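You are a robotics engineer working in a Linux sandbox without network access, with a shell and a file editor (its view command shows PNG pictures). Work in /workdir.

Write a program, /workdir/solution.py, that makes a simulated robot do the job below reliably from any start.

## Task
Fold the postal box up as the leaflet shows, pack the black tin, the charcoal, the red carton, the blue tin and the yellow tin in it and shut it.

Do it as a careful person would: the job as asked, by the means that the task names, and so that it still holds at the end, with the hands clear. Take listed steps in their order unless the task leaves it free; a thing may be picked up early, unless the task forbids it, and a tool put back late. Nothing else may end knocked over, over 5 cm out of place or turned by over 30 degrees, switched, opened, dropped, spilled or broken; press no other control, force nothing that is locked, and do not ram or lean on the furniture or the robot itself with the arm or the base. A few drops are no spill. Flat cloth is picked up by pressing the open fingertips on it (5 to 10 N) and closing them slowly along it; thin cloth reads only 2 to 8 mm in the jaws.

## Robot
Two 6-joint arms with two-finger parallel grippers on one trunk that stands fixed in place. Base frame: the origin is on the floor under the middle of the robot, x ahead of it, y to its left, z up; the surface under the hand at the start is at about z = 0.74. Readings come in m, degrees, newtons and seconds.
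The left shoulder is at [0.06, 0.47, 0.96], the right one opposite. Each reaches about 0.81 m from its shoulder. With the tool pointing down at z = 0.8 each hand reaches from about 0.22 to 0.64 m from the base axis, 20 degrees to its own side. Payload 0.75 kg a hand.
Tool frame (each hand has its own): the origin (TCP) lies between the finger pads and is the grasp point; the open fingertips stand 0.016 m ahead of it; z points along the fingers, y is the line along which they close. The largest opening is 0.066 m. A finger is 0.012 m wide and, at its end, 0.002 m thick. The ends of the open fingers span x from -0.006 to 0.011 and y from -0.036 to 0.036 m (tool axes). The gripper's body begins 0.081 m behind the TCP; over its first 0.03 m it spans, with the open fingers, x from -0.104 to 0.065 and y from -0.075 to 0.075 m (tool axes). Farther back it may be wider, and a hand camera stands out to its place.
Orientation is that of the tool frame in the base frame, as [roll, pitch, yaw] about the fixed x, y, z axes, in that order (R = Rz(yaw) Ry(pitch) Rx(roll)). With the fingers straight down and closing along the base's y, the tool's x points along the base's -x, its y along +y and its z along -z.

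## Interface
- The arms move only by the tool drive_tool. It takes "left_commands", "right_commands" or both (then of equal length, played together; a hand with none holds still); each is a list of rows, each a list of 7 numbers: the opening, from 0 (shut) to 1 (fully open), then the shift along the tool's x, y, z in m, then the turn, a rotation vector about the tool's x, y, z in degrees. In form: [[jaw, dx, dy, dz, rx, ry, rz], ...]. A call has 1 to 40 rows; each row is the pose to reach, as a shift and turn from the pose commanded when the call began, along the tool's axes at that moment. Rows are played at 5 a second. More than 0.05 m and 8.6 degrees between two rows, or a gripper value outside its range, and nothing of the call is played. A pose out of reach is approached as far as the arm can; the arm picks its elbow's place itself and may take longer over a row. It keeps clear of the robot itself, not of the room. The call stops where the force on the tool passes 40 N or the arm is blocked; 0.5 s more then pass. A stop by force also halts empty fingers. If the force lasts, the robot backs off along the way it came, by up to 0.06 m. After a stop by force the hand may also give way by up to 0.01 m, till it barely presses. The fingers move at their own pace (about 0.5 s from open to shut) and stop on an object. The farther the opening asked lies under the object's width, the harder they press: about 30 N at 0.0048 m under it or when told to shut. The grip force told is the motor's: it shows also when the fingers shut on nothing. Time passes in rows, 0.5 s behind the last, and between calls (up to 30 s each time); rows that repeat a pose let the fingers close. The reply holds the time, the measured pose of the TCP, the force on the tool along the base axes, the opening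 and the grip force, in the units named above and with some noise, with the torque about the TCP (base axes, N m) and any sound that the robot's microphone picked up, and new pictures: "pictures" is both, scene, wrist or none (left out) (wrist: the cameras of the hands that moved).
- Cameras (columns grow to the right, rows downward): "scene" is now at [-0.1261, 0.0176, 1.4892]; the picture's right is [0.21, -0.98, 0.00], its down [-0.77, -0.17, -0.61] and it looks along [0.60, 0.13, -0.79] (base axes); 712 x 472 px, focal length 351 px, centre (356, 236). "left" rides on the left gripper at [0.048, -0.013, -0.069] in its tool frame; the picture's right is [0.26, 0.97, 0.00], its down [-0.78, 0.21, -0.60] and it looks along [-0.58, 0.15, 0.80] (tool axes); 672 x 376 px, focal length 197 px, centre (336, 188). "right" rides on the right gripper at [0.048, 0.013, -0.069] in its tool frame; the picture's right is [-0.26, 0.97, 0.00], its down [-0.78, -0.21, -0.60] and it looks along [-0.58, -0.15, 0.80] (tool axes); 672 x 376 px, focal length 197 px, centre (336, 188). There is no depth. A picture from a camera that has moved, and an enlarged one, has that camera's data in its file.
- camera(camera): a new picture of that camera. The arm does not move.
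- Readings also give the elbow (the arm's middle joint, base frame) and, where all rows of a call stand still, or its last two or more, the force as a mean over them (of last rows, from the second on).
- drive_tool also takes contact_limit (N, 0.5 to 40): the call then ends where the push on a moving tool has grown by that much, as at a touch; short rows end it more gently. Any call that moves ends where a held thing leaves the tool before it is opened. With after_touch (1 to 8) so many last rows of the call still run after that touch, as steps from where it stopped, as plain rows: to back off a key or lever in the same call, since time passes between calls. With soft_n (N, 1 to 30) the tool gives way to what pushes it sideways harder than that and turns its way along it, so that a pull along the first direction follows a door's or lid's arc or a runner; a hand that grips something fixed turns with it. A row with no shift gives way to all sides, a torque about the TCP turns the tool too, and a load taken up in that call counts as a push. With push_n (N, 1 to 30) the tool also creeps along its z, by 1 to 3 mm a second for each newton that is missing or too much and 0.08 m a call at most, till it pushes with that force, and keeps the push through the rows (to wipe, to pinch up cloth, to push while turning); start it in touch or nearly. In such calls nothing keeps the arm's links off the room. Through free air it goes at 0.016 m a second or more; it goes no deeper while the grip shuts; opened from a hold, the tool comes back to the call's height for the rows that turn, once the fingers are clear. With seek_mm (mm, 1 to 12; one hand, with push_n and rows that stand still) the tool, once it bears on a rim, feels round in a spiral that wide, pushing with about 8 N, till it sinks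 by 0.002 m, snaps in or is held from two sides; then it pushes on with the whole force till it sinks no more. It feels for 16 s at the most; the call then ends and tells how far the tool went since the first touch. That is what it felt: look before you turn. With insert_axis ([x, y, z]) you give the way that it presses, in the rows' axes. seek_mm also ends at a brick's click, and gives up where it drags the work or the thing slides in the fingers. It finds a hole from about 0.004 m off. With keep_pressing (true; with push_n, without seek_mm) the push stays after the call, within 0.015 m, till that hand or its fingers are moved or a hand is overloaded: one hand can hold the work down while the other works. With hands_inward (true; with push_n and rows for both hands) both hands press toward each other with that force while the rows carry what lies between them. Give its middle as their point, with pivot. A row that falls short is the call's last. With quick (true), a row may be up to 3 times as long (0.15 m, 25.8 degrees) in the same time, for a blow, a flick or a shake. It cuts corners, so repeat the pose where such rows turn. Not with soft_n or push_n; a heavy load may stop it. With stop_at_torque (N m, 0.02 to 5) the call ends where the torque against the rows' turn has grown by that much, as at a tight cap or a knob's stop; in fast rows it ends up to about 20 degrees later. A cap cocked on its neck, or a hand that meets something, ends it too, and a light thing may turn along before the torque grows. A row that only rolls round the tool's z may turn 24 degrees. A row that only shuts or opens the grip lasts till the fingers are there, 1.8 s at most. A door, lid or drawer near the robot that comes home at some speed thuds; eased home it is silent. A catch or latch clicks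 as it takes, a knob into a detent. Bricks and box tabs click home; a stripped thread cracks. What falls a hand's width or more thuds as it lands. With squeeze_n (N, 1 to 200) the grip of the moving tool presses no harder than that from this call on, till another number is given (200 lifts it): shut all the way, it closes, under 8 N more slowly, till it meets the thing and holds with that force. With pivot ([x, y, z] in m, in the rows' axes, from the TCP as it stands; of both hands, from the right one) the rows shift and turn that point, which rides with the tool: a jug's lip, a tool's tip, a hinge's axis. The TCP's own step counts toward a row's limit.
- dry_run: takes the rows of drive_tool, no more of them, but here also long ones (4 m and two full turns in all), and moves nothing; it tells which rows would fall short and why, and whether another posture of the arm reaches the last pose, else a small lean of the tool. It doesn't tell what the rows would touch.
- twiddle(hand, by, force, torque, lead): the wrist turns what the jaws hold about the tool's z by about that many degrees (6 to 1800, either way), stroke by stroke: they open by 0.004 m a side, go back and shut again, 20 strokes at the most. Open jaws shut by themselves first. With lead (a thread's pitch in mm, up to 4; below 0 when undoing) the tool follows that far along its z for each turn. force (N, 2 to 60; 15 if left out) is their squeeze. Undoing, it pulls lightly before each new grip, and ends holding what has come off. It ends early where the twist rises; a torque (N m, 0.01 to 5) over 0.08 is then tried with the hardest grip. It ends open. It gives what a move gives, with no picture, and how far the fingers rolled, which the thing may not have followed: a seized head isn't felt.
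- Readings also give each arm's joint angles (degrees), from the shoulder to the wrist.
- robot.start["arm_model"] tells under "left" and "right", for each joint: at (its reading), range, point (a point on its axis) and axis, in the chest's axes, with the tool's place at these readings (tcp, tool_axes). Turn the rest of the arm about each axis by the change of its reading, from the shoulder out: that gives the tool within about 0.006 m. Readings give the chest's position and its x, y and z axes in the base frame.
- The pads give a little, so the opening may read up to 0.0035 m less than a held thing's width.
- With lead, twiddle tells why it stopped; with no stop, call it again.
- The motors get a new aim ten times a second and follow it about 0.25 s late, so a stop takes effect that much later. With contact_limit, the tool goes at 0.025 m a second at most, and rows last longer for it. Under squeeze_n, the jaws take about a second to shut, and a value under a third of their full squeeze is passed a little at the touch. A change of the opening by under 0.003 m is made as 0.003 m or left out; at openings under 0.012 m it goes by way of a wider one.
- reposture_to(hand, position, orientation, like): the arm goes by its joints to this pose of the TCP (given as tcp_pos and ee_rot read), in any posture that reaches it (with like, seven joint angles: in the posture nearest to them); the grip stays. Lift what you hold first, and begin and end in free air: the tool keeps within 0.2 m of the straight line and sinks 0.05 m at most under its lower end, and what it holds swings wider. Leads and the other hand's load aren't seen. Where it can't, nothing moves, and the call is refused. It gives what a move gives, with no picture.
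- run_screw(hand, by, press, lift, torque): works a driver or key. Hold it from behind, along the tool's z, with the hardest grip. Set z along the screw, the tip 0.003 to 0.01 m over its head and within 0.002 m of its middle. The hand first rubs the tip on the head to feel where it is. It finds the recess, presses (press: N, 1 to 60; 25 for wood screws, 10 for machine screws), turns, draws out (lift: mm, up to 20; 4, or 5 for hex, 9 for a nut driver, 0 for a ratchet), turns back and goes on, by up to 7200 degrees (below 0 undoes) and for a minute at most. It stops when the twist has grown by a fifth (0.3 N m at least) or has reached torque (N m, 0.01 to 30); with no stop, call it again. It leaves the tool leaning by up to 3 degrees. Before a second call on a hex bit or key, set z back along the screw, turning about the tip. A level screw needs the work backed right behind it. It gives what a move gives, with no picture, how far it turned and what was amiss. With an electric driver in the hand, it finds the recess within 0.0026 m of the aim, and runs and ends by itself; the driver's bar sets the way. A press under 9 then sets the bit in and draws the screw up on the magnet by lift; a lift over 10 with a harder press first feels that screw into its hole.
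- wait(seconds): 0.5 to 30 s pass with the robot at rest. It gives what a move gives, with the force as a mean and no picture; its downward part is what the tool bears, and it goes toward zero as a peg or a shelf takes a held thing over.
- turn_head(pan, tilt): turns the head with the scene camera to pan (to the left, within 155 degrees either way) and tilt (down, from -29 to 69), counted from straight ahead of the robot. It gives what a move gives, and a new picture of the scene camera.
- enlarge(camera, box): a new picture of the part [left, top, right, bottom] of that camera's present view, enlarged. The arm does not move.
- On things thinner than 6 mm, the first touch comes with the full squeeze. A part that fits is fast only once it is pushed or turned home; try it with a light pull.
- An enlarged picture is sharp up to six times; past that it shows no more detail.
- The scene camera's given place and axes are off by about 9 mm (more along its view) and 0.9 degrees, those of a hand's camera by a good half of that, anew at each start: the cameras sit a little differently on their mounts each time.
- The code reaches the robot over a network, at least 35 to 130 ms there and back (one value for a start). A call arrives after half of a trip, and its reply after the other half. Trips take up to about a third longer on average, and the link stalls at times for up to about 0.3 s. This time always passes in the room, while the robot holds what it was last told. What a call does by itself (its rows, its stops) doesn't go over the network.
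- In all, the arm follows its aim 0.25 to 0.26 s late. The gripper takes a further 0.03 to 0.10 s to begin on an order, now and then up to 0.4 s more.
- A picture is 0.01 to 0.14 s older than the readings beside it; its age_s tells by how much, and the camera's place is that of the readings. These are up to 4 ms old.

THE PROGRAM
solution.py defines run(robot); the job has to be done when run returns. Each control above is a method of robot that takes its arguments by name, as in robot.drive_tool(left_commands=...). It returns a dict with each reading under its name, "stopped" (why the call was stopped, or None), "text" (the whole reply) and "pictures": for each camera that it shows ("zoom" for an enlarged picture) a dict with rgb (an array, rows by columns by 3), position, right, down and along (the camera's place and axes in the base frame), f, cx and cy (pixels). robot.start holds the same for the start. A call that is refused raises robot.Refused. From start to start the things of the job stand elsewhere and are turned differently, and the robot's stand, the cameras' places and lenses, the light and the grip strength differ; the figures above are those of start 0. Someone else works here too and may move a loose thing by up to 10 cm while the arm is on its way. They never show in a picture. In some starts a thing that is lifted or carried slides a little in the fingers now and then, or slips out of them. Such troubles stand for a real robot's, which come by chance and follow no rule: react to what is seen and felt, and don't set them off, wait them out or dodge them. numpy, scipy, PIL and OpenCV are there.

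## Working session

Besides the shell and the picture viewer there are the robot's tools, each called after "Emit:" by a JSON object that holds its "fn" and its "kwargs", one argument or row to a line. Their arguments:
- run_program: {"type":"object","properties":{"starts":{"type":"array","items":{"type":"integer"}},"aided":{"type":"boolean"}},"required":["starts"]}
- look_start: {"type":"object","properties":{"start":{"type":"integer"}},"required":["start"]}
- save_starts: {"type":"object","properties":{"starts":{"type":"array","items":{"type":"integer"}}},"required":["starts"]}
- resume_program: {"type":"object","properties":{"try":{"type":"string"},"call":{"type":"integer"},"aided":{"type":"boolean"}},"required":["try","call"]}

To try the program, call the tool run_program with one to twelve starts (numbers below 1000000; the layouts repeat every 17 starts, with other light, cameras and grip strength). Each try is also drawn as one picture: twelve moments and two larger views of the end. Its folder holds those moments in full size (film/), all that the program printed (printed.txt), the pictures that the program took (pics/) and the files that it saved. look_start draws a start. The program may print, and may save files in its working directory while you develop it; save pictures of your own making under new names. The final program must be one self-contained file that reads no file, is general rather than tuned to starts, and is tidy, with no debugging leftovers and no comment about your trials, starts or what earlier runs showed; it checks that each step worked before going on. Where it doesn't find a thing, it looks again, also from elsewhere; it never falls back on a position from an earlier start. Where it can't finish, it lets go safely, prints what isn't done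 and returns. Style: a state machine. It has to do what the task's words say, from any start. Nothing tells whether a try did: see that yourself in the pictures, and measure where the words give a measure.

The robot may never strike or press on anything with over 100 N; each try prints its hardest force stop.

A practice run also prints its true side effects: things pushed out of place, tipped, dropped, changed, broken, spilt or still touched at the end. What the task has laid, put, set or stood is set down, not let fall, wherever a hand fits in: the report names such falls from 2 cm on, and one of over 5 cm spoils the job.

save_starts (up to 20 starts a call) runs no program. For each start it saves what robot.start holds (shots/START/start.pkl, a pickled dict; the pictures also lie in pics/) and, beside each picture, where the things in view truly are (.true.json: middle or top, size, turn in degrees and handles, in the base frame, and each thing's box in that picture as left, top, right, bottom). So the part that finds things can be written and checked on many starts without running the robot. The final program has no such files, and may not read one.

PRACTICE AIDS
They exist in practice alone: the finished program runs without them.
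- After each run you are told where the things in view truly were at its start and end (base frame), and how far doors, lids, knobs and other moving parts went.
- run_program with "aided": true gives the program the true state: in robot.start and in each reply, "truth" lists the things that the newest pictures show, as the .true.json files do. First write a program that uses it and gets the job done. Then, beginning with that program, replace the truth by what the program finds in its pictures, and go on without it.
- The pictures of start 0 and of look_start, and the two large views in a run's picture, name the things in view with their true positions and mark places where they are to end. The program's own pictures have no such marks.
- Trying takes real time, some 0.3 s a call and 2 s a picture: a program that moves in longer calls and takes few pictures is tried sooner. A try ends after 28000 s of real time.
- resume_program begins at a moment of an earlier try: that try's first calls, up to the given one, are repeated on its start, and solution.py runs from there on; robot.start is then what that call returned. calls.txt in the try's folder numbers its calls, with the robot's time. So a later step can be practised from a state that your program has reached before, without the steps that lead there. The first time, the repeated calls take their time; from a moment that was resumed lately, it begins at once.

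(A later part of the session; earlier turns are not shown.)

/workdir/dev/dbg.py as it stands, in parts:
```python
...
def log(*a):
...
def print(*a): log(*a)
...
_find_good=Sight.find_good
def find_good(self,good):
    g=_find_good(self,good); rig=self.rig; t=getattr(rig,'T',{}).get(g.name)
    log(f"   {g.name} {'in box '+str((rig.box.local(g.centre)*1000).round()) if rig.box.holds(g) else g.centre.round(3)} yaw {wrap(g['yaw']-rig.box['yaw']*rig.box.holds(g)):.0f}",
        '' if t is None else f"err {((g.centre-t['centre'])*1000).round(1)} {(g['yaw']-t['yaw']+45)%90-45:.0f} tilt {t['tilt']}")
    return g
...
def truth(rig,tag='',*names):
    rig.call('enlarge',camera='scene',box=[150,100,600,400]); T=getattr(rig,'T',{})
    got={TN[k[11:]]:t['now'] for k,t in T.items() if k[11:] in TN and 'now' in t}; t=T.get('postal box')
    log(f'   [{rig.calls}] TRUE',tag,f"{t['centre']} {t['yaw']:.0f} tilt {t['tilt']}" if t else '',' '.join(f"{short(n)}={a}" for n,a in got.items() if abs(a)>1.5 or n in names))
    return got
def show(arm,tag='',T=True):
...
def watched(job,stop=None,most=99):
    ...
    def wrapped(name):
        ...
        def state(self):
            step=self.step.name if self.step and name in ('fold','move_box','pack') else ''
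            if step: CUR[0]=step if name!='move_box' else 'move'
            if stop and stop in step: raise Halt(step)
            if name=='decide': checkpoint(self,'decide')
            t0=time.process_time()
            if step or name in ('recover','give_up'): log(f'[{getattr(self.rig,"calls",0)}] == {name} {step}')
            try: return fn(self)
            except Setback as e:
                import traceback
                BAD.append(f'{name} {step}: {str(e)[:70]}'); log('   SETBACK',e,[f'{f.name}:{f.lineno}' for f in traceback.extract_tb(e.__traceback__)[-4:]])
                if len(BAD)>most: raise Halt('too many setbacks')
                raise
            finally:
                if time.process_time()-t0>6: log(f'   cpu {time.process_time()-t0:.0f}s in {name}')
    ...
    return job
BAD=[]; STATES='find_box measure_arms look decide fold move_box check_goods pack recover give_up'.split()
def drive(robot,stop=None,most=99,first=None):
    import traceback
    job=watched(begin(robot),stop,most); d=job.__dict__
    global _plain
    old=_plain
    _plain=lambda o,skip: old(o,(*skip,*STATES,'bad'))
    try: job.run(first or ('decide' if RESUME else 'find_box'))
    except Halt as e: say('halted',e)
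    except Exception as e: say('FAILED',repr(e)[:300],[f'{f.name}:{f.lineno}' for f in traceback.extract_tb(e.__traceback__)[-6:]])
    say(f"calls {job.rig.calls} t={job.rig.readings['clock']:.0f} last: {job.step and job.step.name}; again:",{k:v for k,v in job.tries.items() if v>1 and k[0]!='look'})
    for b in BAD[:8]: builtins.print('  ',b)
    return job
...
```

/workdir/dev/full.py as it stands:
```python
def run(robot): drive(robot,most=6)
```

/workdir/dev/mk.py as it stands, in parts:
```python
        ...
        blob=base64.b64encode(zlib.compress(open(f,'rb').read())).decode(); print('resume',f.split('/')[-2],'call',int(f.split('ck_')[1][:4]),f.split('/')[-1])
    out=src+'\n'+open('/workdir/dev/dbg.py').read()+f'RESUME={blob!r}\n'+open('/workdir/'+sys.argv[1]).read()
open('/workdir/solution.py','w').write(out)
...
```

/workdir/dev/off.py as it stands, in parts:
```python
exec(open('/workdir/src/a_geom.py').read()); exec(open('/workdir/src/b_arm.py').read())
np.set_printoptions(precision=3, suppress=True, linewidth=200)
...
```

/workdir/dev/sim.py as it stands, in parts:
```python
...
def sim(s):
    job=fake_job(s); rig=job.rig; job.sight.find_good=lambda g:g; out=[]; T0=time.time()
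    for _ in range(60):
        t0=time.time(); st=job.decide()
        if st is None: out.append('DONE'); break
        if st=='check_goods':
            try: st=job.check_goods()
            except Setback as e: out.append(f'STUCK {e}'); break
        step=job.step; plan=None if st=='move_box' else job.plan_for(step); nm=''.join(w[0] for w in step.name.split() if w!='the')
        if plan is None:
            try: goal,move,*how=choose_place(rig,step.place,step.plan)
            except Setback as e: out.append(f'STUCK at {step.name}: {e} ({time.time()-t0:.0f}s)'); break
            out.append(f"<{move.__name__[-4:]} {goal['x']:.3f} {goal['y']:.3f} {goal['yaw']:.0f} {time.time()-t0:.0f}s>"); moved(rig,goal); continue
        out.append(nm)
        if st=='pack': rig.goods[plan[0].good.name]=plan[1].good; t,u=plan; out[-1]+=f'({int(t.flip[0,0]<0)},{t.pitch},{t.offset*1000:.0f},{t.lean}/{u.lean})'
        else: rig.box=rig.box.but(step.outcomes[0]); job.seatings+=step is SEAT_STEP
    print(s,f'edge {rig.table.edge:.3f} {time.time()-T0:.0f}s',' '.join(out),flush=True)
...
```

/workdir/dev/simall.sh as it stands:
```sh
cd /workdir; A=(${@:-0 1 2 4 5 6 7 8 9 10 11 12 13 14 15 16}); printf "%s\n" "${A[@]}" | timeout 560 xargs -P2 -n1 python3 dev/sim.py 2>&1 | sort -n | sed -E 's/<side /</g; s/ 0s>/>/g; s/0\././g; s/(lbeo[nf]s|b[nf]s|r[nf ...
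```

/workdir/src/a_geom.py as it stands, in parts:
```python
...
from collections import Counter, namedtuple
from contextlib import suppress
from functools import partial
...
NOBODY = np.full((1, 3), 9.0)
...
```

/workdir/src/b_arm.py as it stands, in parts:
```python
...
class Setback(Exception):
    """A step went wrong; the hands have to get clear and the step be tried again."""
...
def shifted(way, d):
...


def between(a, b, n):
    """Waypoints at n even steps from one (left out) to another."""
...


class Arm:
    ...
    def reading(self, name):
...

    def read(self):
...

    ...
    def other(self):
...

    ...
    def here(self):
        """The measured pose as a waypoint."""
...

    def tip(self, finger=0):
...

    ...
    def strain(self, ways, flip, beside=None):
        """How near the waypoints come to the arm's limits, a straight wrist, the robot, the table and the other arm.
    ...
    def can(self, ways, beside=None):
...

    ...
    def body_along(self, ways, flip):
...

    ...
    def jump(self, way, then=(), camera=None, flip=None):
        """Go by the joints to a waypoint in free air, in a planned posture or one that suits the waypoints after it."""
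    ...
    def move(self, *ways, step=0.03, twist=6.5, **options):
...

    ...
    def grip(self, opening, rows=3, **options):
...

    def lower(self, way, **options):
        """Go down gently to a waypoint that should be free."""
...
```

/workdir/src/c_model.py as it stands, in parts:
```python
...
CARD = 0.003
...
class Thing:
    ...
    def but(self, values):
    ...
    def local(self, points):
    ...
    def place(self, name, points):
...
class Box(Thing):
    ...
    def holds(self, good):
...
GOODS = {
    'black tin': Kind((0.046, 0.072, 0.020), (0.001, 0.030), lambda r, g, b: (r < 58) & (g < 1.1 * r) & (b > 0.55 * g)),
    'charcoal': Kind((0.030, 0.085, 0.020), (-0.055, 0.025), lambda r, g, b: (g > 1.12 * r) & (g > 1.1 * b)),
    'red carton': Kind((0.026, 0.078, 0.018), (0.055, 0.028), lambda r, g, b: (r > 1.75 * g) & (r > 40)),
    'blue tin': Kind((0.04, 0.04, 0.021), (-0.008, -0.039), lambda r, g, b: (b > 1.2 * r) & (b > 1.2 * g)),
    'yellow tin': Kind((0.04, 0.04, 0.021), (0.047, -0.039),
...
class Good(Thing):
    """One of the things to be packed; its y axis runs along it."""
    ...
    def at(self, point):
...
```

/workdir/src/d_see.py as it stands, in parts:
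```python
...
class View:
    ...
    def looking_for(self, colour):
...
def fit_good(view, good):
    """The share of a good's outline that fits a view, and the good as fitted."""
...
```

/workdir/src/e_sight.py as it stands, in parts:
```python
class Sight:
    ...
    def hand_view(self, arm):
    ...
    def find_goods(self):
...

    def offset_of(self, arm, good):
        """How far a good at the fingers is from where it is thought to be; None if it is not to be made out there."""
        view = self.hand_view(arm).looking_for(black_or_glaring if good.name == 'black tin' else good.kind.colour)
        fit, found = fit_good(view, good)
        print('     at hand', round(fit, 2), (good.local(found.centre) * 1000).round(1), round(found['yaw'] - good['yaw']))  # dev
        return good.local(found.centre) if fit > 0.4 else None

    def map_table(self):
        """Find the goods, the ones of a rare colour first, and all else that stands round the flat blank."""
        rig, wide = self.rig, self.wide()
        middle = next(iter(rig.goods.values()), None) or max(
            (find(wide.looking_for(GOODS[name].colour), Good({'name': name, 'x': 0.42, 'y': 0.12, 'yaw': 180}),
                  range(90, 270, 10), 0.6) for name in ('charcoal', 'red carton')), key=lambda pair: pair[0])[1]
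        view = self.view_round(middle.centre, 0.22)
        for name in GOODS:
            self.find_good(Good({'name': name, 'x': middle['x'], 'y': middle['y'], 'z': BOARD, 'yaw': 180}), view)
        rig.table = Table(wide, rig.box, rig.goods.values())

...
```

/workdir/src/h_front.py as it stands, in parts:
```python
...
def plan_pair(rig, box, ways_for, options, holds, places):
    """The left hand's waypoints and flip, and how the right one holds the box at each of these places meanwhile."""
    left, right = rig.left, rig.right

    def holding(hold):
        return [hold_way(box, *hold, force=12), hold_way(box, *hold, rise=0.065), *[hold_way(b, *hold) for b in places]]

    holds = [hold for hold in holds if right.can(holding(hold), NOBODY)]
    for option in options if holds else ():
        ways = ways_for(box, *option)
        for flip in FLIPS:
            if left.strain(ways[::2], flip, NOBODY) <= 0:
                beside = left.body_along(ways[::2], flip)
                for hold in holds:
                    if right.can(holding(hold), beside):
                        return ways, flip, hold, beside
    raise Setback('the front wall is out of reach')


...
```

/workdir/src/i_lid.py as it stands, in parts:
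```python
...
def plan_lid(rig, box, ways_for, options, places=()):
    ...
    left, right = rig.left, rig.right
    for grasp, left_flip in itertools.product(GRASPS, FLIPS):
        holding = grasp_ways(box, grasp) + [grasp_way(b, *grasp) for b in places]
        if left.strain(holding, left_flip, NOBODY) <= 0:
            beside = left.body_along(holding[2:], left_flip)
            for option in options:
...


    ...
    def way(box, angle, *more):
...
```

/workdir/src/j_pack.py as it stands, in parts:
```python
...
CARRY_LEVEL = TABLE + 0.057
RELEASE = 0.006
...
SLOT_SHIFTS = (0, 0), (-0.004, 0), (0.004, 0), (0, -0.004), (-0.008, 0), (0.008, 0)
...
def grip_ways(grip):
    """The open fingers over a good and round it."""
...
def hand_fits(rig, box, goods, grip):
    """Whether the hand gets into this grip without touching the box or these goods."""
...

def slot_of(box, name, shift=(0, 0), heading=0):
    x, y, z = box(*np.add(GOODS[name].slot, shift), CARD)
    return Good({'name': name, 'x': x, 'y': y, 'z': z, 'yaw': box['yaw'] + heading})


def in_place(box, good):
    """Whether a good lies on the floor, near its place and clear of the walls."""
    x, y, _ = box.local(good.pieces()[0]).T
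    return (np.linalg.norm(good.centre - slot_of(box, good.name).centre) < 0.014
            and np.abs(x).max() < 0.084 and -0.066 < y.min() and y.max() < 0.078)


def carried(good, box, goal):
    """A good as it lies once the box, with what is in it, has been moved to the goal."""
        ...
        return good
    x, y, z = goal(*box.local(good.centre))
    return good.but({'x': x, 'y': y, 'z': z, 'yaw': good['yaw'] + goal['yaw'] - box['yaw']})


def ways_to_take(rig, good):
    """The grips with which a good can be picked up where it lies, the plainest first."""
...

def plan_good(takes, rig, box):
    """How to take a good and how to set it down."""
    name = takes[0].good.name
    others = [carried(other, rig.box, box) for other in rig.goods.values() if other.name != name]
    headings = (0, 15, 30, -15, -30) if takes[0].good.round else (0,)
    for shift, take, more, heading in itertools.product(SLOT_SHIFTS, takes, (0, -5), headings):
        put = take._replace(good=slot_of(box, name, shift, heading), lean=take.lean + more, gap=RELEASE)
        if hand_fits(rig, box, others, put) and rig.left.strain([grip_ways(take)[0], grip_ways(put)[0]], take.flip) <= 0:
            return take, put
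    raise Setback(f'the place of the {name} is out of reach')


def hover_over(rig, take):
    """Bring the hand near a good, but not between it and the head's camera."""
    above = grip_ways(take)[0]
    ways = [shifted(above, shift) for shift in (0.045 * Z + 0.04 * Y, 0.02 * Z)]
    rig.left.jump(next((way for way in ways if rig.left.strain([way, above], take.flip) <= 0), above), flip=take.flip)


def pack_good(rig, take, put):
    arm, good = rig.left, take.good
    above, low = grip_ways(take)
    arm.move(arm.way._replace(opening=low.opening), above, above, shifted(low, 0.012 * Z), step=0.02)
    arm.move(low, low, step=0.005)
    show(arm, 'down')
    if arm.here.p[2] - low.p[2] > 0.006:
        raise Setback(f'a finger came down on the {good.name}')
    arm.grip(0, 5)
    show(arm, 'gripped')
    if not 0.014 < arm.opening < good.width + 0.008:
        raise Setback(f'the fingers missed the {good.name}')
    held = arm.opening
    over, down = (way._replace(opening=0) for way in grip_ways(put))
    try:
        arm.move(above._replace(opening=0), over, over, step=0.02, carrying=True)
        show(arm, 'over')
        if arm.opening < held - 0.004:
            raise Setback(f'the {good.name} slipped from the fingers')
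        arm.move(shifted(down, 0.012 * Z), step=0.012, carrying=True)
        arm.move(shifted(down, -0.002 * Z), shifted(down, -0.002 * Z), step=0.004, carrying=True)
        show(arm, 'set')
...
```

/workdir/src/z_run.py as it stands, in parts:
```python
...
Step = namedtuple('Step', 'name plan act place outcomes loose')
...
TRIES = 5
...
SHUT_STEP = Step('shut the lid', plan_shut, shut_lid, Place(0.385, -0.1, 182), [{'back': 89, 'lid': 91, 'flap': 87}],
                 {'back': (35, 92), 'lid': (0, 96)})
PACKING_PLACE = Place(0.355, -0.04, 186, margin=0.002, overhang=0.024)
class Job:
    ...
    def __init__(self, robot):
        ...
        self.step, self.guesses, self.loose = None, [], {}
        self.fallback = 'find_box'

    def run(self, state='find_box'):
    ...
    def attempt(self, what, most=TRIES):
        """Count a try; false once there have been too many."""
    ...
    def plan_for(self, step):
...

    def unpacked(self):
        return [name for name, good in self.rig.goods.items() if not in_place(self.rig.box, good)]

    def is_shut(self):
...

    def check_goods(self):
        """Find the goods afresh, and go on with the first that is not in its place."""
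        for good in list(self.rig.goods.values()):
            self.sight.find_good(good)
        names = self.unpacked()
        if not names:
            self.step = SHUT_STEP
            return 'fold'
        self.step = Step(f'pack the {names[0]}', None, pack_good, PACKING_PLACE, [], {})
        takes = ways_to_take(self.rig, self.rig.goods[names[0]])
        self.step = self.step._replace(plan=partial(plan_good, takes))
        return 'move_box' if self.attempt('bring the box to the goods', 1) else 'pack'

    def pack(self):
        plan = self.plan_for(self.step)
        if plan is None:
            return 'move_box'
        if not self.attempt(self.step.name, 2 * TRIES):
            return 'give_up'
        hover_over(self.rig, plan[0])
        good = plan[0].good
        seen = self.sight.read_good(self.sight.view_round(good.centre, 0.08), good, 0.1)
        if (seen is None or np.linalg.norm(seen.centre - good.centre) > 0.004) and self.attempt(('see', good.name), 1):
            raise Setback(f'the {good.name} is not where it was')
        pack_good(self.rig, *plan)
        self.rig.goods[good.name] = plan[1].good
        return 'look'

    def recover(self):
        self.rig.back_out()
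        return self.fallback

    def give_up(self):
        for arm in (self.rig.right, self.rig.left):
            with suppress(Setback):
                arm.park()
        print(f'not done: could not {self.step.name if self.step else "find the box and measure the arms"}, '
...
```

View /tmp/a.png

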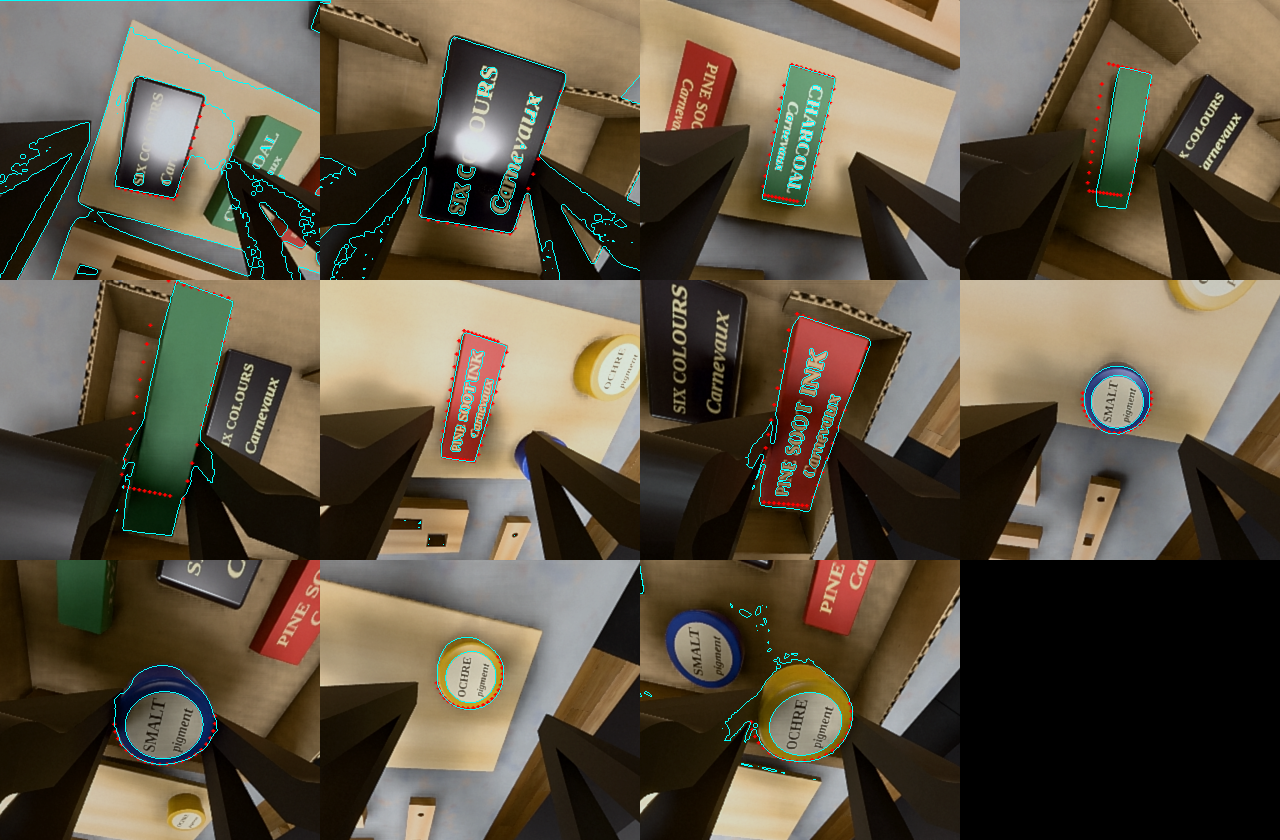

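```bash
cd /workdir && cat > dev/ed.py <<'E'
def sub(p,*pairs):
    p='/workdir/'+p; s=open(p).read()
    for a,b in pairs:
        assert s.count(a)==1,(p,a,s.count(a)); s=s.replace(a,b)
    open(p,'w').write(s)
def cut(p,a,b,new):
    p='/workdir/'+p; s=open(p).read(); i=s.index(a); j=len(s) if b is None else s.index(b,i); open(p,'w').write(s[:i]+new+s[j:])
E
python3 - <<'E'
exec(open('dev/ed.py').read())
cut('src/e_sight.py','    def offset_of','    def map_table','''    def at_hand(self, good):
        """A good as the left hand's camera shows it at the fingers; None if it is not to be made out there."""
        view = self.hand_view(self.rig.left).looking_for(black_or_glaring if good.name == 'black tin' else good.kind.colour)
        fit, found = max((fit_good(view, good.at(good(0, y))) for y in (0, 0.01, -0.01, 0.02, -0.02, 0.03, -0.03)),
                         key=lambda reading: reading[0])
        print('     at hand', round(fit, 2), (good.local(found.centre) * 1000).round(1), round(found['yaw'] - good['yaw']))  # dev
        return found if fit > 0.4 else None

''')
sub('src/j_pack.py',
("""def slot_of(box, name, shift=(0, 0), heading=0):
    x, y, z = box(*np.add(GOODS[name].slot, shift), CARD)
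    return Good({'name': name, 'x': x, 'y': y, 'z': z, 'yaw': box['yaw'] + heading})
""","""def slot_of(box, good, shift=(0, 0), heading=0):
    return good.at(box(*np.add(good.kind.slot, shift), CARD)).but({'yaw': box['yaw'] + heading})
"""),
("slot_of(box, good.name).centre","slot_of(box, good).centre"),
("""    x, y, z = goal(*box.local(good.centre))
    return good.but({'x': x, 'y': y, 'z': z, 'yaw': good['yaw'] + goal['yaw'] - box['yaw']})
""","""    return good.at(goal(*box.local(good.centre))).but({'yaw': good['yaw'] + goal['yaw'] - box['yaw']})
"""))
cut('src/j_pack.py','def plan_good',None,'''def plan_good(takes, rig, box):
    """How to take a good and how to set it down."""
    good = takes[0].good
    others = [carried(other, rig.box, box) for other in rig.goods.values() if other.name != good.name]
    headings = (0, 15, 30, -15, -30) if good.round else (0,)
    for shift, take, more, heading in itertools.product(SLOT_SHIFTS, takes, (0, -5), headings):
        put = take._replace(good=slot_of(box, good, shift, heading), lean=take.lean + more, gap=RELEASE)
        above, over = grip_ways(take)[0], grip_ways(put)[0]
        if hand_fits(rig, box, others, put) and rig.left.strain([above, *between(above, over, 6)], take.flip) <= 0:
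            return take, put
    raise Setback(f'the place of the {good.name} is out of reach')


def reach_for(arm, take):
    above = grip_ways(take)[0]
    higher = shifted(above, 0.025 * Z)
    arm.jump(higher if arm.strain([higher], take.flip) <= 0 else above, flip=take.flip)
    arm.move(arm.way._replace(opening=above.opening), above, above, above, step=0.02)


def carry_good(arm, take, put):
    """Grip a good and bring it over its place; returns where it should be then."""
    good = take.good
    above, low = grip_ways(take)
    arm.lower(shifted(low, (good.height - 0.011) * Z))
    arm.lower(low)
    show(arm, 'down')
    arm.grip(0, 5)
    if not 0.014 < arm.opening < good.width + 0.008:
        raise Setback(f'the fingers missed the {good.name}')
    over, down = (way._replace(opening=0) for way in grip_ways(put))
    with holding(arm):
        arm.move(above._replace(opening=0), over, over, over, step=0.02, carrying=True)
    show(arm, 'over')
    return put.good.at(put.good.centre + arm.here.p - down.p)


def set_down(rig, put, slid):
    """Lower the held good to its place; it has slid so far along its length."""
    arm, held = rig.left, rig.left.opening
    if abs(slid) > 0.004:
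        put = put._replace(offset=put.offset + slid)
        if not hand_fits(rig, rig.box, [good for good in rig.goods.values() if good.name != put.good.name], put):
            raise Setback(f'the {put.good.name} has slid in the fingers')
    over, down = (way._replace(opening=0) for way in grip_ways(put))
    with holding(arm):
        arm.move(over, carrying=True)
        for height in (0.034, 0.011):
            arm.lower(shifted(down, height * Z), carrying=True)
        arm.move(*[shifted(down, -0.002 * Z)] * 2, step=0.004, carrying=True)
    show(arm, 'set')
    arm.move(down)
    arm.grip(held + RELEASE + 0.002)
    arm.shift(0.02 * Z, step=0.007)
    arm.move(over._replace(opening=arm.way.opening))


@contextmanager
def holding(arm):
    """Watch over a carried thing. Once it has slipped out, the hand's way back is straight up."""
    held = arm.opening
    try:
        yield
    finally:
        if arm.opening < held - 0.004:
            arm.rig.trail = [{arm: [shifted(arm.here, (CARRY_LEVEL + 0.03 - arm.tip()[2]) * Z), arm.here]}]
            raise Setback('it slipped from the fingers')
''')
sub('src/a_geom.py',("from contextlib import suppress","from contextlib import contextmanager, suppress"))
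sub('src/h_front.py',("    def holding(hold):","    def held(hold):"),("right.can(holding(hold), NOBODY)","right.can(held(hold), NOBODY)"),("right.can(holding(hold), beside)","right.can(held(hold), beside)"))
sub('src/i_lid.py',("        holding = grasp_ways","        held = grasp_ways"),("left.strain(holding,","left.strain(held,"),("left.body_along(holding[2:]","left.body_along(held[2:]"))
cut('src/z_run.py','    def check_goods','    def recover','''    def check_goods(self):
        """Find the goods afresh, and go on with the first that has not been set down in its place."""
        self.sight.find_goods()
        self.packed = {name for name in self.packed if in_place(self.rig.box, self.rig.goods[name])}
        self.good = next((name for name in GOODS if name not in self.packed), None)
        if self.good is None:
            self.step = SHUT_STEP
            return 'fold'
        return 'plan_packing'

    def plan_packing(self):
        self.step = Step(f'pack the {self.good}', None, None, PACKING_PLACE, [], {})
        if not self.attempt(self.step.name, 3 * TRIES):
            return 'give_up'
        self.step = self.step._replace(plan=partial(plan_good, ways_to_take(self.rig, self.rig.goods[self.good])))
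        self.plan = self.plan_for(self.step)
        return 'move_box' if self.attempt('bring the box to the goods', 1) or self.plan is None else 'reach'

    def reach(self):
        take = self.plan[0]
        reach_for(self.rig.left, take)
        seen = self.confirm(take.good, 'on the table')
        if np.linalg.norm(seen.centre - take.good.centre) > 0.0045:
            self.rig.goods[self.good] = seen
            return 'plan_packing'
        return 'pack'

    def pack(self):
        take, put = self.plan
        held = carry_good(self.rig.left, take, put)
        set_down(self.rig, put, held.local(self.confirm(held, 'in the fingers').centre)[1])
        self.rig.goods[self.good] = put.good
        self.packed.add(self.good)
        return 'look'

''')
sub('src/z_run.py',
("""    def unpacked(self):
        return [name for name, good in self.rig.goods.items() if not in_place(self.rig.box, good)]
""",'''    def confirm(self, good, where):
        """A good as the hand's camera shows it. If that fails twice running, touch has to do."""
        seen = self.sight.at_hand(good)
        if seen is None and self.attempt((good.name, where), 1):
            raise Setback(f'the {good.name} is not where it should be {where}')
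        self.tries[good.name, where] *= seen is None
        return good if seen is None else seen
'''),
("        self.fallback = 'find_box'\n","        self.good, self.plan, self.packed = None, None, set()\n        self.fallback = 'find_box'\n"))
sub('dev/dbg.py',
("def find_good(self,good):\n    g=_find_good(self,good); rig=self.rig; t=getattr(rig,'T',{}).get(g.name)\n","def find_good(self,good,view):\n    _find_good(self,good,view); rig=self.rig; g=rig.goods[good.name]; t=getattr(rig,'T',{}).get(g.name)\n    if np.linalg.norm(g.centre-good.centre)<0.001 and not rig.box.holds(g): return\n"),
("name in ('fold','move_box','pack')","name in ('fold','move_box','pack','reach')"),
("check_goods pack recover","check_goods plan_packing reach pack recover"),
("(*skip,*STATES,'bad')","(*skip,*STATES,'bad','plan')"),
("    log(f'   [{rig.calls}] TRUE',tag,","    if 'pack' in CUR[0] and CUR[0][9:] in T:\n        g=T[CUR[0][9:]]; log('      TRUE good-tip',((np.array(g['centre'])-rig.left.tip())*1000).round(),g['yaw'],'tilt',g['tilt']); return\n    log(f'   [{rig.calls}] TRUE',tag,"))
sub('dev/sim.py',("job.sight.find_good=lambda g:g","job.sight.find_goods=lambda:0"),
("try: st=job.check_goods()\n","try:\n                st=job.check_goods(); st=job.plan_packing() if st=='plan_packing' else st\n"),
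("if st=='pack': rig","if st=='reach': job.packed.add(job.good); rig"))
E
sed -i 's/^def run(robot): drive(robot,most=6)/VERBOSE.update(["pack","tabs"])\ndef run(robot): drive(robot,most=8)/' dev/full.py; python3 dev/sim.py 5 9 | cut -c200-; python3 dev/mk.py dev/full.py
```

```text
side 0.355 -0.076 180 0s> pbt(0,20,0,0/0) pc(1,26,6,-6/-11) prc(0,20,0,8/3) pbt(0,0,0,0/-5) pyt(0,0,0,0/0) sl DONE
side 0.355 -0.124 186 0s> pbt(1,30,10,-6/-6) pc(0,25,24,-6/-11) prc(1,30,10,8/8) pbt(0,14,0,0/0) pyt(0,8,0,0/0) sl DONE
```

Emit:
{"fn": "run_program", "kwargs": {
  "starts": [36,39,43,45,46,59],
  "aided": true
}}

```text
start 36: the program ran to its end; ended at 1152 s after 663 calls; force stops 0; side effects: none; picture: runs/087_start36/film.png
truly, at the start (base frame, m): postal box middle [0.443, -0.089, 0.741], turned -179.0 degrees; black tin middle [0.576, 0.196, 0.758], turned -84.0 degrees; postal box inside top [0.443, -0.091, 0.743], turned -179.0 degrees; charcoal middle [0.501, 0.197, 0.758], turned -91.0 degrees; red carton middle [0.436, 0.198, 0.757], turned -98.0 degrees; blue tin middle [0.371, 0.235, 0.758], turned -91.0 degrees; yellow tin middle [0.34, 0.166, 0.758], turned -91.0 degrees; postal box right side middle [0.323, -0.09, 0.741], turned to 0.0 degrees (shut 90.0, open 0.0); postal box right front ear middle [0.322, 0.017, 0.741], turned to -0.0 degrees (shut 90.0, open 0.0); order board middle [0.456, 0.198, 0.744], turned -91.0 degrees; top rail middle [0.35, 0.4, 0.746], turned -90.0 degrees; postal box right back ear middle [0.324, -0.195, 0.741], turned to 0.0 degrees (shut 90.0, open 0.0); postal box front wall middle [0.442, 0.017, 0.741], turned to -0.0 degrees (shut 90.0, open 0.0); picture ledge middle [0.505, 0.322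, 0.748], turned 0.0 degrees; postal box wall top middle [0.442, 0.044, 0.741], turned to -0.0 degrees (shut 90.0, open 0.0); postal box inner wall middle [0.442, 0.071, 0.741], turned to 0.0 degrees (shut 90.0, open 0.0)
truly, at the end (base frame, m): postal box middle [0.365, -0.035, 0.741], turned -175.0 degrees; black tin middle [0.366, -0.07, 0.753], turned -84.0 degrees; postal box inside top [0.365, -0.037, 0.743], turned -175.0 degrees; charcoal middle [0.423, -0.058, 0.753], turned -85.0 degrees; red carton middle [0.314, -0.072, 0.752], turned -85.0 degrees; blue tin middle [0.369, 0.006, 0.753], turned -87.0 degrees; yellow tin middle [0.316, -0.002, 0.753], turned -87.0 degrees; ledge peg middle [0.333, 0.54, 0.747], turned -90.0 degrees; top rail middle [0.35, 0.4, 0.746], turned -90.0 degrees; wing nut middle [0.335, 0.592, 0.749], turned -90.0 degrees; folded yellow painting shirt middle [0.46, -0.58, 0.771], turned -89.0 degrees; folded yellow painting shirt middle [0.471, -0.576, 0.75], turned -91.0 degrees; easel foot middle [0.5, 0.47, 0.766], turned -90.0 degrees; wing nut middle [0.335, 0.658, 0.749], turned -90.0 degrees; easel upright middle [0.505, 0.413, 0.749], turned -90.0 degrees; weighted easel sole middle [0.485, 0.625, 0.754], turned -90.0 degrees
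truly, parts that move: postal box right side turns from 90 (shut) to 0 (open) degrees: 0 at the start, -0.8 to 150.3 on the way, 89.8 at the end; postal box right front ear turns from 90 (shut) to 0 (open) degrees: -0 at the start, -35.7 to 147.9 on the way, 89.6 at the end; postal box right back ear turns from 90 (shut) to 0 (open) degrees: 0 at the start, -36.9 to 151.1 on the way, 89.4 at the end; postal box front wall turns from 90 (shut) to 0 (open) degrees: -0 at the start, -2.8 to 90.6 on the way, 89.4 at the end; postal box wall top turns from 90 (shut) to 0 (open) degrees: -0 at the start, -0.3 to 97.4 on the way, 94.6 at the end; postal box inner wall turns from 90 (shut) to 0 (open) degrees: 0 at the start, 0 to 110.9 on the way, 84.5 at the end; postal box lid flap turns from 90 (shut) to 0 (open) degrees: 0 at the start, -18.6 to 117 on the way, 85.5 at the end; postal box right lid wing turns from 90 (shut) to 0 (open) degrees: 0 at the start, 0 to 151.9 on the way, 89.7 at the end
calls 663 t=1152 last: shut the lid; again: {'press the tabs home': 2, 'pack the black tin': 3, 'bring the box to the goods': 11, 'pack the charcoal': 4, 'setbacks': 2, 'pack the red carton': 2}
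   pack pack the charcoal: the charcoal has slid in the fingers
   pack pack the red carton: it slipped from the fingers

start 39: the program ran to its end; ended at 1202 s after 675 calls; force stops 0; side effects: none; picture: runs/087_start39/film.png
truly, at the start (base frame, m): postal box middle [0.385, -0.185, 0.741], turned 172.0 degrees; black tin middle [0.53, 0.088, 0.758], turned -81.0 degrees; postal box inside top [0.385, -0.186, 0.743], turned 172.0 degrees; charcoal middle [0.455, 0.085, 0.758], turned -88.0 degrees; red carton middle [0.39, 0.083, 0.757], turned -95.0 degrees; blue tin middle [0.324, 0.116, 0.758], turned -88.0 degrees; yellow tin middle [0.296, 0.045, 0.758], turned -88.0 degrees; order board middle [0.41, 0.083, 0.744], turned -88.0 degrees; picture ledge middle [0.455, 0.222, 0.748], turned 0.0 degrees; postal box right side middle [0.265, -0.169, 0.741], turned to 0.0 degrees (shut 90.0, open 0.0); postal box right front ear middle [0.28, -0.062, 0.741], turned to -0.0 degrees (shut 90.0, open 0.0); postal box front wall middle [0.399, -0.08, 0.741], turned to -0.0 degrees (shut 90.0, open 0.0); postal box wall top middle [0.403, -0.053, 0.741], turned to -0.0 degrees (shut 90.0, open 0.0); postal box inner wall middle [0.406, -0.026, 0.741], turned to -0.0 degrees (shut 90.0, open 0.0); top rail middle [0.3, 0.3, 0.746], turned -90.0 degrees; postal box right back ear middle [0.252, -0.273, 0.741], turned to 0.0 degrees (shut 90.0, open 0.0)
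truly, at the end (base frame, m): postal box middle [0.358, -0.078, 0.741], turned -174.0 degrees; black tin middle [0.359, -0.109, 0.753], turned -84.0 degrees; charcoal middle [0.416, -0.098, 0.753], turned -84.0 degrees; red carton middle [0.304, -0.109, 0.752], turned -85.0 degrees; blue tin middle [0.36, -0.037, 0.753], turned -80.0 degrees; yellow tin middle [0.307, -0.045, 0.753], turned -81.0 degrees; ledge peg middle [0.284, 0.44, 0.747], turned -90.0 degrees; wing nut middle [0.285, 0.492, 0.749], turned -90.0 degrees; wing nut middle [0.285, 0.558, 0.749], turned -90.0 degrees; folded yellow painting shirt middle [0.41, -0.675, 0.771], turned -89.0 degrees; weighted easel sole middle [0.435, 0.525, 0.754], turned -90.0 degrees; folded yellow painting shirt middle [0.42, -0.671, 0.75], turned -91.0 degrees; ledge peg middle [0.284, 0.61, 0.747], turned -90.0 degrees; top rail middle [0.3, 0.3, 0.746], turned -90.0 degrees; easel foot middle [0.45, 0.37, 0.766], turned -90.0 degrees; easel upright middle [0.456, 0.313, 0.749], turned -90.0 degrees
truly, parts that move: postal box right side turns from 90 (shut) to 0 (open) degrees: 0 at the start, -0.8 to 150.4 on the way, 89.7 at the end; postal box right front ear turns from 90 (shut) to 0 (open) degrees: -0 at the start, -35.9 to 146.6 on the way, 89.6 at the end; postal box front wall turns from 90 (shut) to 0 (open) degrees: -0 at the start, -3.1 to 90.5 on the way, 89.4 at the end; postal box wall top turns from 90 (shut) to 0 (open) degrees: -0 at the start, -0.2 to 97.8 on the way, 93.9 at the end; postal box inner wall turns from 90 (shut) to 0 (open) degrees: -0 at the start, -0 to 110.3 on the way, 85.3 at the end; postal box right back ear turns from 90 (shut) to 0 (open) degrees: 0 at the start,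 -37.1 to 154.6 on the way, 89.5 at the end; postal box lid flap turns from 90 (shut) to 0 (open) degrees: 0 at the start, -16.6 to 118.2 on the way, 86.2 at the end; postal box lid turns from 90 (shut) to 0 (open) degrees: 0 at the start, -0.5 to 94.5 on the way, 93.7 at the end
calls 675 t=1202 last: shut the lid; again: {'setbacks': 3, 'press the tabs home': 2, 'pack the black tin': 2, 'bring the box to the goods': 8, 'pack the red carton': 2, ('red carton', 'in the fingers'): 2, 'pack the yellow tin': 2, ('yellow tin', 'on the table'): 2}
   fold fold the inner wall down: the tabs did not go into their slots
   pack pack the red carton: the red carton is not where it should be in the fingers
   reach pack the yellow tin: the yellow tin is not where it should be on the table

start 43: the program ran to its end; ended at 1170 s after 689 calls; force stops 0; side effects: none; picture: runs/087_start43/film.png
truly, at the start (base frame, m): postal box middle [0.359, -0.234, 0.741], turned 161.0 degrees; black tin middle [0.529, 0.054, 0.758], turned -78.0 degrees; postal box inside top [0.358, -0.236, 0.743], turned 161.0 degrees; charcoal middle [0.454, 0.047, 0.758], turned -86.0 degrees; red carton middle [0.389, 0.041, 0.757], turned -92.0 degrees; blue tin middle [0.321, 0.072, 0.758], turned -85.0 degrees; yellow tin middle [0.298, -0.001, 0.758], turned -85.0 degrees; postal box back wall middle [0.324, -0.334, 0.741], turned to -0.0 degrees (shut 90.0, open 0.0); postal box front wall middle [0.393, -0.134, 0.741], turned to -0.0 degrees (shut 90.0, open 0.0); postal box right side middle [0.245, -0.195, 0.741], turned to 0.0 degrees (shut 90.0, open 0.0); postal box left side middle [0.473, -0.274, 0.741], turned to 0.0 degrees (shut 90.0, open 0.0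); postal box wall top middle [0.402, -0.109, 0.741], turned to -0.0 degrees (shut 90.0, open 0.0); order board middle [0.409, 0.043, 0.744], turned -85.0 degrees; postal box right front ear middle [0.28, -0.093, 0.741], turned to -0.0 degrees (shut 90.0, open 0.0); postal box inner wall middle [0.411, -0.083, 0.741], turned to -0.0 degrees (shut 90.0, open 0.0); picture ledge middle [0.455, 0.172, 0.748], turned 0.0 degrees
truly, at the end (base frame, m): postal box middle [0.368, -0.11, 0.741], turned -175.0 degrees; black tin middle [0.371, -0.14, 0.753], turned -85.0 degrees; postal box inside top [0.369, -0.112, 0.743], turned -175.0 degrees; charcoal middle [0.426, -0.135, 0.753], turned -86.0 degrees; red carton middle [0.321, -0.143, 0.752], turned -85.0 degrees; blue tin middle [0.372, -0.069, 0.753], turned -80.0 degrees; yellow tin middle [0.318, -0.073, 0.753], turned -80.0 degrees; wing nut middle [0.285, 0.442, 0.749], turned -90.0 degrees; wing nut middle [0.285, 0.508, 0.749], turned -90.0 degrees; ledge peg middle [0.283, 0.39, 0.747], turned -90.0 degrees; ledge peg middle [0.283, 0.56, 0.747], turned -90.0 degrees; weighted easel sole middle [0.435, 0.475, 0.754], turned -90.0 degrees; folded yellow painting shirt middle [0.41, -0.725, 0.771], turned -89.0 degrees; picture clamp middle [0.288, 0.633, 0.749], turned -90.0 degrees; easel foot middle [0.45, 0.32, 0.766], turned -90.0 degrees; folded yellow painting shirt middle [0.42, -0.72, 0.75], turned -91.0 degrees
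truly, parts that move: postal box back wall turns from 90 (shut) to 0 (open) degrees: -0 at the start, -1.3 to 90.5 on the way, 87.4 at the end; postal box front wall turns from 90 (shut) to 0 (open) degrees: -0 at the start, -1.6 to 90.6 on the way, 89.4 at the end; postal box right side turns from 90 (shut) to 0 (open) degrees: 0 at the start, -1.2 to 151.9 on the way, 90.2 at the end; postal box left side turns from 90 (shut) to 0 (open) degrees: 0 at the start, -0.3 to 150.1 on the way, 89.7 at the end; postal box wall top turns from 90 (shut) to 0 (open) degrees: -0 at the start, -0.3 to 97.8 on the way, 93.2 at the end; postal box right front ear turns from 90 (shut) to 0 (open) degrees: -0 at the start, -41.6 to 146.3 on the way, 89.6 at the end; postal box inner wall turns from 90 (shut) to 0 (open) degrees: -0 at the start, -0 to 107.2 on the way, 86 at the end; postal box lid flap turns from 90 (shut) to 0 (open) degrees: 0 at the start, -18 to 117.6 on the way, 86.6 at the end
calls 689 t=1170 last: shut the lid; again: {'press the tabs home': 2, 'pack the black tin': 3, 'bring the box to the goods': 11, ('black tin', 'in the fingers'): 2, 'setbacks': 2, 'pack the charcoal': 5}
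   pack pack the black tin: the black tin is not where it should be in the fingers
   pack pack the charcoal: the charcoal has slid in the fingers

start 45: the program ran to its end; ended at 1083 s after 632 calls; force stops 0; side effects: none; picture: runs/087_start45/film.png
truly, at the start (base frame, m): postal box middle [0.351, -0.198, 0.741], turned 154.0 degrees; black tin middle [0.517, 0.104, 0.758], turned -81.0 degrees; postal box inside top [0.351, -0.2, 0.743], turned 154.0 degrees; charcoal middle [0.442, 0.102, 0.758], turned -88.0 degrees; red carton middle [0.377, 0.099, 0.757], turned -95.0 degrees; blue tin middle [0.311, 0.133, 0.758], turned -88.0 degrees; yellow tin middle [0.283, 0.062, 0.758], turned -88.0 degrees; postal box front wall middle [0.398, -0.103, 0.741], turned to -0.0 degrees (shut 90.0, open 0.0); postal box wall top middle [0.41, -0.079, 0.741], turned to -0.0 degrees (shut 90.0, open 0.0); postal box left side middle [0.46, -0.251, 0.741], turned to 0.0 degrees (shut 90.0, open 0.0); postal box inner wall middle [0.422, -0.055, 0.741], turned to -0.0 degrees (shut 90.0, open 0.0); postal box left front ear middle [0.507, -0.155, 0.741], turned to -0.0 degrees (shut 90.0, open 0.0); postal box right side middle [0.243, -0.145, 0.741], turned to 0.0 degrees (shut 90.0, open 0.0); postal box right front ear middle [0.291, -0.049, 0.741], turned to -0.0 degrees (shut 90.0, open 0.0); postal box back wall middle [0.305, -0.293, 0.741], turned to -0.0 degrees (shut 90.0, open 0.0); postal box left back ear middle [0.413, -0.346, 0.741], turned to 0.0 degrees (shut 90.0, open 0.0)
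truly, at the end (base frame, m): postal box middle [0.337, -0.057, 0.741], turned -179.0 degrees; black tin middle [0.336, -0.087, 0.753], turned -89.0 degrees; postal box inside top [0.337, -0.059, 0.743], turned -179.0 degrees; charcoal middle [0.4, -0.082, 0.753], turned 91.0 degrees; red carton middle [0.281, -0.086, 0.752], turned -89.0 degrees; blue tin middle [0.343, -0.015, 0.753], turned -86.0 degrees; yellow tin middle [0.29, -0.016, 0.753], turned -86.0 degrees; wing nut middle [0.285, 0.492, 0.749], turned -90.0 degrees; ledge peg middle [0.284, 0.44, 0.747], turned -90.0 degrees; wing nut middle [0.285, 0.558, 0.749], turned -90.0 degrees; folded yellow painting shirt middle [0.41, -0.675, 0.771], turned -89.0 degrees; ledge peg middle [0.284, 0.61, 0.747], turned -90.0 degrees; folded yellow painting shirt middle [0.42, -0.671, 0.75], turned -91.0 degrees; weighted easel sole middle [0.435, 0.525, 0.754], turned -90.0 degrees; top rail middle [0.3, 0.3, 0.746], turned -90.0 degrees; easel foot middle [0.45, 0.37, 0.766], turned -90.0 degrees
truly, parts that move: postal box front wall turns from 90 (shut) to 0 (open) degrees: -0 at the start, -1.7 to 90.8 on the way, 89.4 at the end; postal box wall top turns from 90 (shut) to 0 (open) degrees: -0 at the start, -0.3 to 97.7 on the way, 92.9 at the end; postal box left side turns from 90 (shut) to 0 (open) degrees: 0 at the start, -0.2 to 149.4 on the way, 90.4 at the end; postal box inner wall turns from 90 (shut) to 0 (open) degrees: -0 at the start, -0 to 117.2 on the way, 86.2 at the end; postal box left front ear turns from 90 (shut) to 0 (open) degrees: -0 at the start, -31.8 to 145.2 on the way, 89.6 at the end; postal box right side turns from 90 (shut) to 0 (open) degrees: 0 at the start, -0.9 to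 151.4 on the way, 89.8 at the end; postal box right front ear turns from 90 (shut) to 0 (open) degrees: -0 at the start, -39.8 to 147.1 on the way, 89.6 at the end; postal box back wall turns from 90 (shut) to 0 (open) degrees: -0 at the start, -0.8 to 90.5 on the way, 87.4 at the end
calls 632 t=1083 last: shut the lid; again: {'press the tabs home': 2, 'pack the black tin': 4, 'bring the box to the goods': 9, 'setbacks': 2, 'pack the charcoal': 2}
   pack pack the black tin: the black tin has slid in the fingers
   pack pack the black tin: the black tin has slid in the fingers

start 46: the program ran to its end; ended at 1091 s after 610 calls; force stops 0; side effects: none; picture: runs/087_start46/film.png
truly, at the start (base frame, m): postal box middle [0.404, -0.151, 0.741], turned 178.0 degrees; black tin middle [0.574, 0.159, 0.758], turned -76.0 degrees; postal box inside top [0.404, -0.153, 0.743], turned 178.0 degrees; charcoal middle [0.5, 0.149, 0.758], turned -83.0 degrees; red carton middle [0.435, 0.141, 0.757], turned -90.0 degrees; blue tin middle [0.366, 0.168, 0.758], turned -83.0 degrees; yellow tin middle [0.345, 0.095, 0.758], turned -83.0 degrees; postal box back wall middle [0.401, -0.257, 0.741], turned to -0.0 degrees (shut 90.0, open 0.0); postal box right side middle [0.283, -0.148, 0.741], turned to 0.0 degrees (shut 90.0, open 0.0); postal box front wall middle [0.407, -0.045, 0.741], turned to -0.0 degrees (shut 90.0, open 0.0); postal box left side middle [0.524, -0.155, 0.741], turned to 0.0 degrees (shut 90.0, open 0.0); postal box wall top middle [0.408, -0.018, 0.741], turned to -0.0 degrees (shut 90.0, open 0.0); postal box right back ear middle [0.28, -0.253, 0.741], turned to 0.0 degrees (shut 90.0, open 0.0); postal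 box right front ear middle [0.287, -0.04, 0.741], turned to -0.0 degrees (shut 90.0, open 0.0); postal box inner wall middle [0.409, 0.009, 0.741], turned to 0.0 degrees (shut 90.0, open 0.0); postal box left back ear middle [0.521, -0.26, 0.741], turned to 0.0 degrees (shut 90.0, open 0.0)
truly, at the end (base frame, m): postal box middle [0.313, -0.074, 0.741], turned -173.0 degrees; black tin middle [0.325, -0.098, 0.753], turned -84.0 degrees; postal box inside top [0.313, -0.075, 0.743], turned -173.0 degrees; charcoal middle [0.503, 0.145, 0.758], turned -83.0 degrees; red carton middle [0.544, 0.174, 0.757], turned -92.0 degrees; blue tin middle [0.366, 0.168, 0.758], turned -83.0 degrees; yellow tin middle [0.345, 0.095, 0.758], turned -83.0 degrees; ledge peg middle [0.333, 0.49, 0.747], turned -90.0 degrees; wing nut middle [0.335, 0.542, 0.749], turned -90.0 degrees; top rail middle [0.35, 0.35, 0.746], turned -90.0 degrees; wing nut middle [0.335, 0.608, 0.749], turned -90.0 degrees; folded yellow painting shirt middle [0.46, -0.625, 0.771], turned -89.0 degrees; folded yellow painting shirt middle [0.47, -0.62, 0.75], turned -91.0 degrees; easel foot middle [0.5, 0.42, 0.766], turned -90.0 degrees; ledge peg middle [0.333, 0.66, 0.747], turned -90.0 degrees; postal box lid flap middle [0.34, -0.29, 0.898], turned to 68.6 degrees (shut 90.0, open 0.0)
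truly, parts that move: postal box back wall turns from 90 (shut) to 0 (open) degrees: -0 at the start, -1.1 to 36.3 on the way, 35.7 at the end; postal box right side turns from 90 (shut) to 0 (open) degrees: 0 at the start, -0.5 to 150.4 on the way, 89.9 at the end; postal box front wall turns from 90 (shut) to 0 (open) degrees: -0 at the start, -1.3 to 90.5 on the way, 89.4 at the end; postal box left side turns from 90 (shut) to 0 (open) degrees: 0 at the start, -0.3 to 149.8 on the way, 90.2 at the end; postal box wall top turns from 90 (shut) to 0 (open) degrees: -0 at the start, -0.3 to 96.9 on the way, 94.3 at the end; postal box right back ear turns from 90 (shut) to 0 (open) degrees: 0 at the start, -37.5 to 151.6 on the way, 89.4 at the end; postal box right front ear turns from 90 (shut) to 0 (open) degrees: -0 at the start, -36.2 to 146.8 on the way, 89.6 at the end; postal box inner wall turns from 90 (shut) to 0 (open) degrees: 0 at the start, 0 to 108.3 on the way, 84.8 at the end
halted too many setbacks
calls 610 t=1091 last: pack the charcoal; again: {'press the tabs home': 2, 'pack the black tin': 8, 'bring the box to the goods': 11, 'setbacks': 8, 'pack the charcoal': 3, ('move', 'pack the charcoal'): 2}
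   pack pack the black tin: the black tin has slid in the fingers
   pack pack the black tin: the black tin has slid in the fingers
   pack pack the black tin: the black tin has slid in the fingers
   pack pack the black tin: the black tin has slid in the fingers
   pack pack the black tin: the black tin has slid in the fingers
   pack pack the black tin: the black tin has slid in the fingers
   pack pack the charcoal: the charcoal is not where it should be in the fingers
   move_box pack the charcoal: there is no room for the next fold

start 59: the program ran to its end; ended at 1142 s after 655 calls; force stops 0; side effects: post charcoal is still touched; picture: runs/087_start59/film.png
truly, at the start (base frame, m): postal box middle [0.499, -0.282, 0.741], turned -158.0 degrees; black tin middle [0.599, 0.057, 0.758], turned -83.0 degrees; postal box inside top [0.5, -0.283, 0.743], turned -158.0 degrees; charcoal middle [0.524, 0.058, 0.758], turned -91.0 degrees; red carton middle [0.459, 0.058, 0.757], turned -97.0 degrees; blue tin middle [0.394, 0.094, 0.758], turned -90.0 degrees; yellow tin middle [0.364, 0.024, 0.758], turned -90.0 degrees; postal box right front ear middle [0.347, -0.227, 0.741], turned to -0.0 degrees (shut 90.0, open 0.0); postal box front wall middle [0.459, -0.184, 0.741], turned to -0.0 degrees (shut 90.0, open 0.0); postal box wall top middle [0.449, -0.158, 0.741], turned to -0.0 degrees (shut 90.0, open 0.0); postal box right side middle [0.387, -0.327, 0.741], turned to 0.0 degrees (shut 90.0, open 0.0); postal box inner wall middle [0.439, -0.133, 0.741], turned to 0.0 degrees (shut 90.0, open 0.0); order board middle [0.479, 0.058, 0.744], turned -90.0 degrees; top rail middle [0.4, 0.25, 0.746], turned -90.0 degrees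; picture ledge middle [0.555, 0.172, 0.748], turned 0.0 degrees; postal box right back ear middle [0.427, -0.425, 0.741], turned to 0.0 degrees (shut 90.0, open 0.0)
truly, at the end (base frame, m): postal box middle [0.379, -0.103, 0.741], turned -179.0 degrees; black tin middle [0.378, -0.132, 0.753], turned -91.0 degrees; postal box inside top [0.379, -0.104, 0.743], turned -179.0 degrees; charcoal middle [0.433, -0.126, 0.806], turned -89.0 degrees; red carton middle [0.459, 0.058, 0.757], turned -97.0 degrees; blue tin middle [0.394, 0.094, 0.758], turned -90.0 degrees; yellow tin middle [0.346, 0.067, 0.758], turned -91.0 degrees; postal box left side middle [0.476, -0.102, 0.766], turned to 89.9 degrees (shut 90.0, open 0.0); postal box wall top middle [0.378, -0.024, 0.789], turned to 94.1 degrees (shut 90.0, open 0.0); postal box left back ear middle [0.45, -0.18, 0.765], turned to 90.0 degrees (shut 90.0, open 0.0); postal box inner wall middle [0.378, -0.028, 0.765], turned to 85.0 degrees (shut 90.0, open 0.0); postal box front wall middle [0.378, -0.021, 0.766], turned to 89.4 degrees (shut 90.0, open 0.0); postal box back wall middle [0.381, -0.204, 0.756], turned to 35.5 degrees (shut 90.0, open 0.0); postal box right back ear middle [0.311, -0.182, 0.766], turned to 90.4 degrees (shut 90.0, open 0.0); postal box right side middle [0.283, -0.104, 0.766], turned to 89.8 degrees (shut 90.0, open 0.0); postal box left lid wing middle [0.473, -0.265, 0.839], turned to 90.1 degrees (shut 90.0, open 0.0)
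truly, parts that move: postal box right front ear turns from 90 (shut) to 0 (open) degrees: -0 at the start, -36.4 to 145.6 on the way, 89.6 at the end; postal box front wall turns from 90 (shut) to 0 (open) degrees: -0 at the start, -2.6 to 90.5 on the way, 89.4 at the end; postal box wall top turns from 90 (shut) to 0 (open) degrees: -0 at the start, -0.3 to 97.6 on the way, 94.1 at the end; postal box right side turns from 90 (shut) to 0 (open) degrees: 0 at the start, -0.5 to 150.4 on the way, 89.8 at the end; postal box inner wall turns from 90 (shut) to 0 (open) degrees: 0 at the start, 0 to 110.8 on the way, 85 at the end; postal box right back ear turns from 90 (shut) to 0 (open) degrees: 0 at the start, -37.5 to 154.4 on the way, 90.4 at the end; postal box right lid wing turns from 90 (shut) to 0 (open) degrees: 0 at the start, -0.6 to 153.2 on the way, 90.6 at the end; postal box lid turns from 90 (shut) to 0 (open) degrees: 0 at the start, -0.5 to 28.2 on the way, 9.7 at the end
halted too many setbacks
calls 655 t=1141 last: pack the charcoal; again: {'press the tabs home': 2, 'pack the black tin': 3, 'bring the box to the goods': 11, ('black tin', 'in the fingers'): 2, 'setbacks': 8, 'pack the charcoal': 8}
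   pack pack the black tin: the black tin is not where it should be in the fingers
   pack pack the charcoal: the charcoal has slid in the fingers
   pack pack the charcoal: the charcoal has slid in the fingers
   pack pack the charcoal: the charcoal has slid in the fingers
   pack pack the charcoal: the charcoal has slid in the fingers
   pack pack the charcoal: the charcoal has slid in the fingers
   pack pack the charcoal: the charcoal has slid in the fingers
   pack pack the charcoal: the charcoal has slid in the fingers
```

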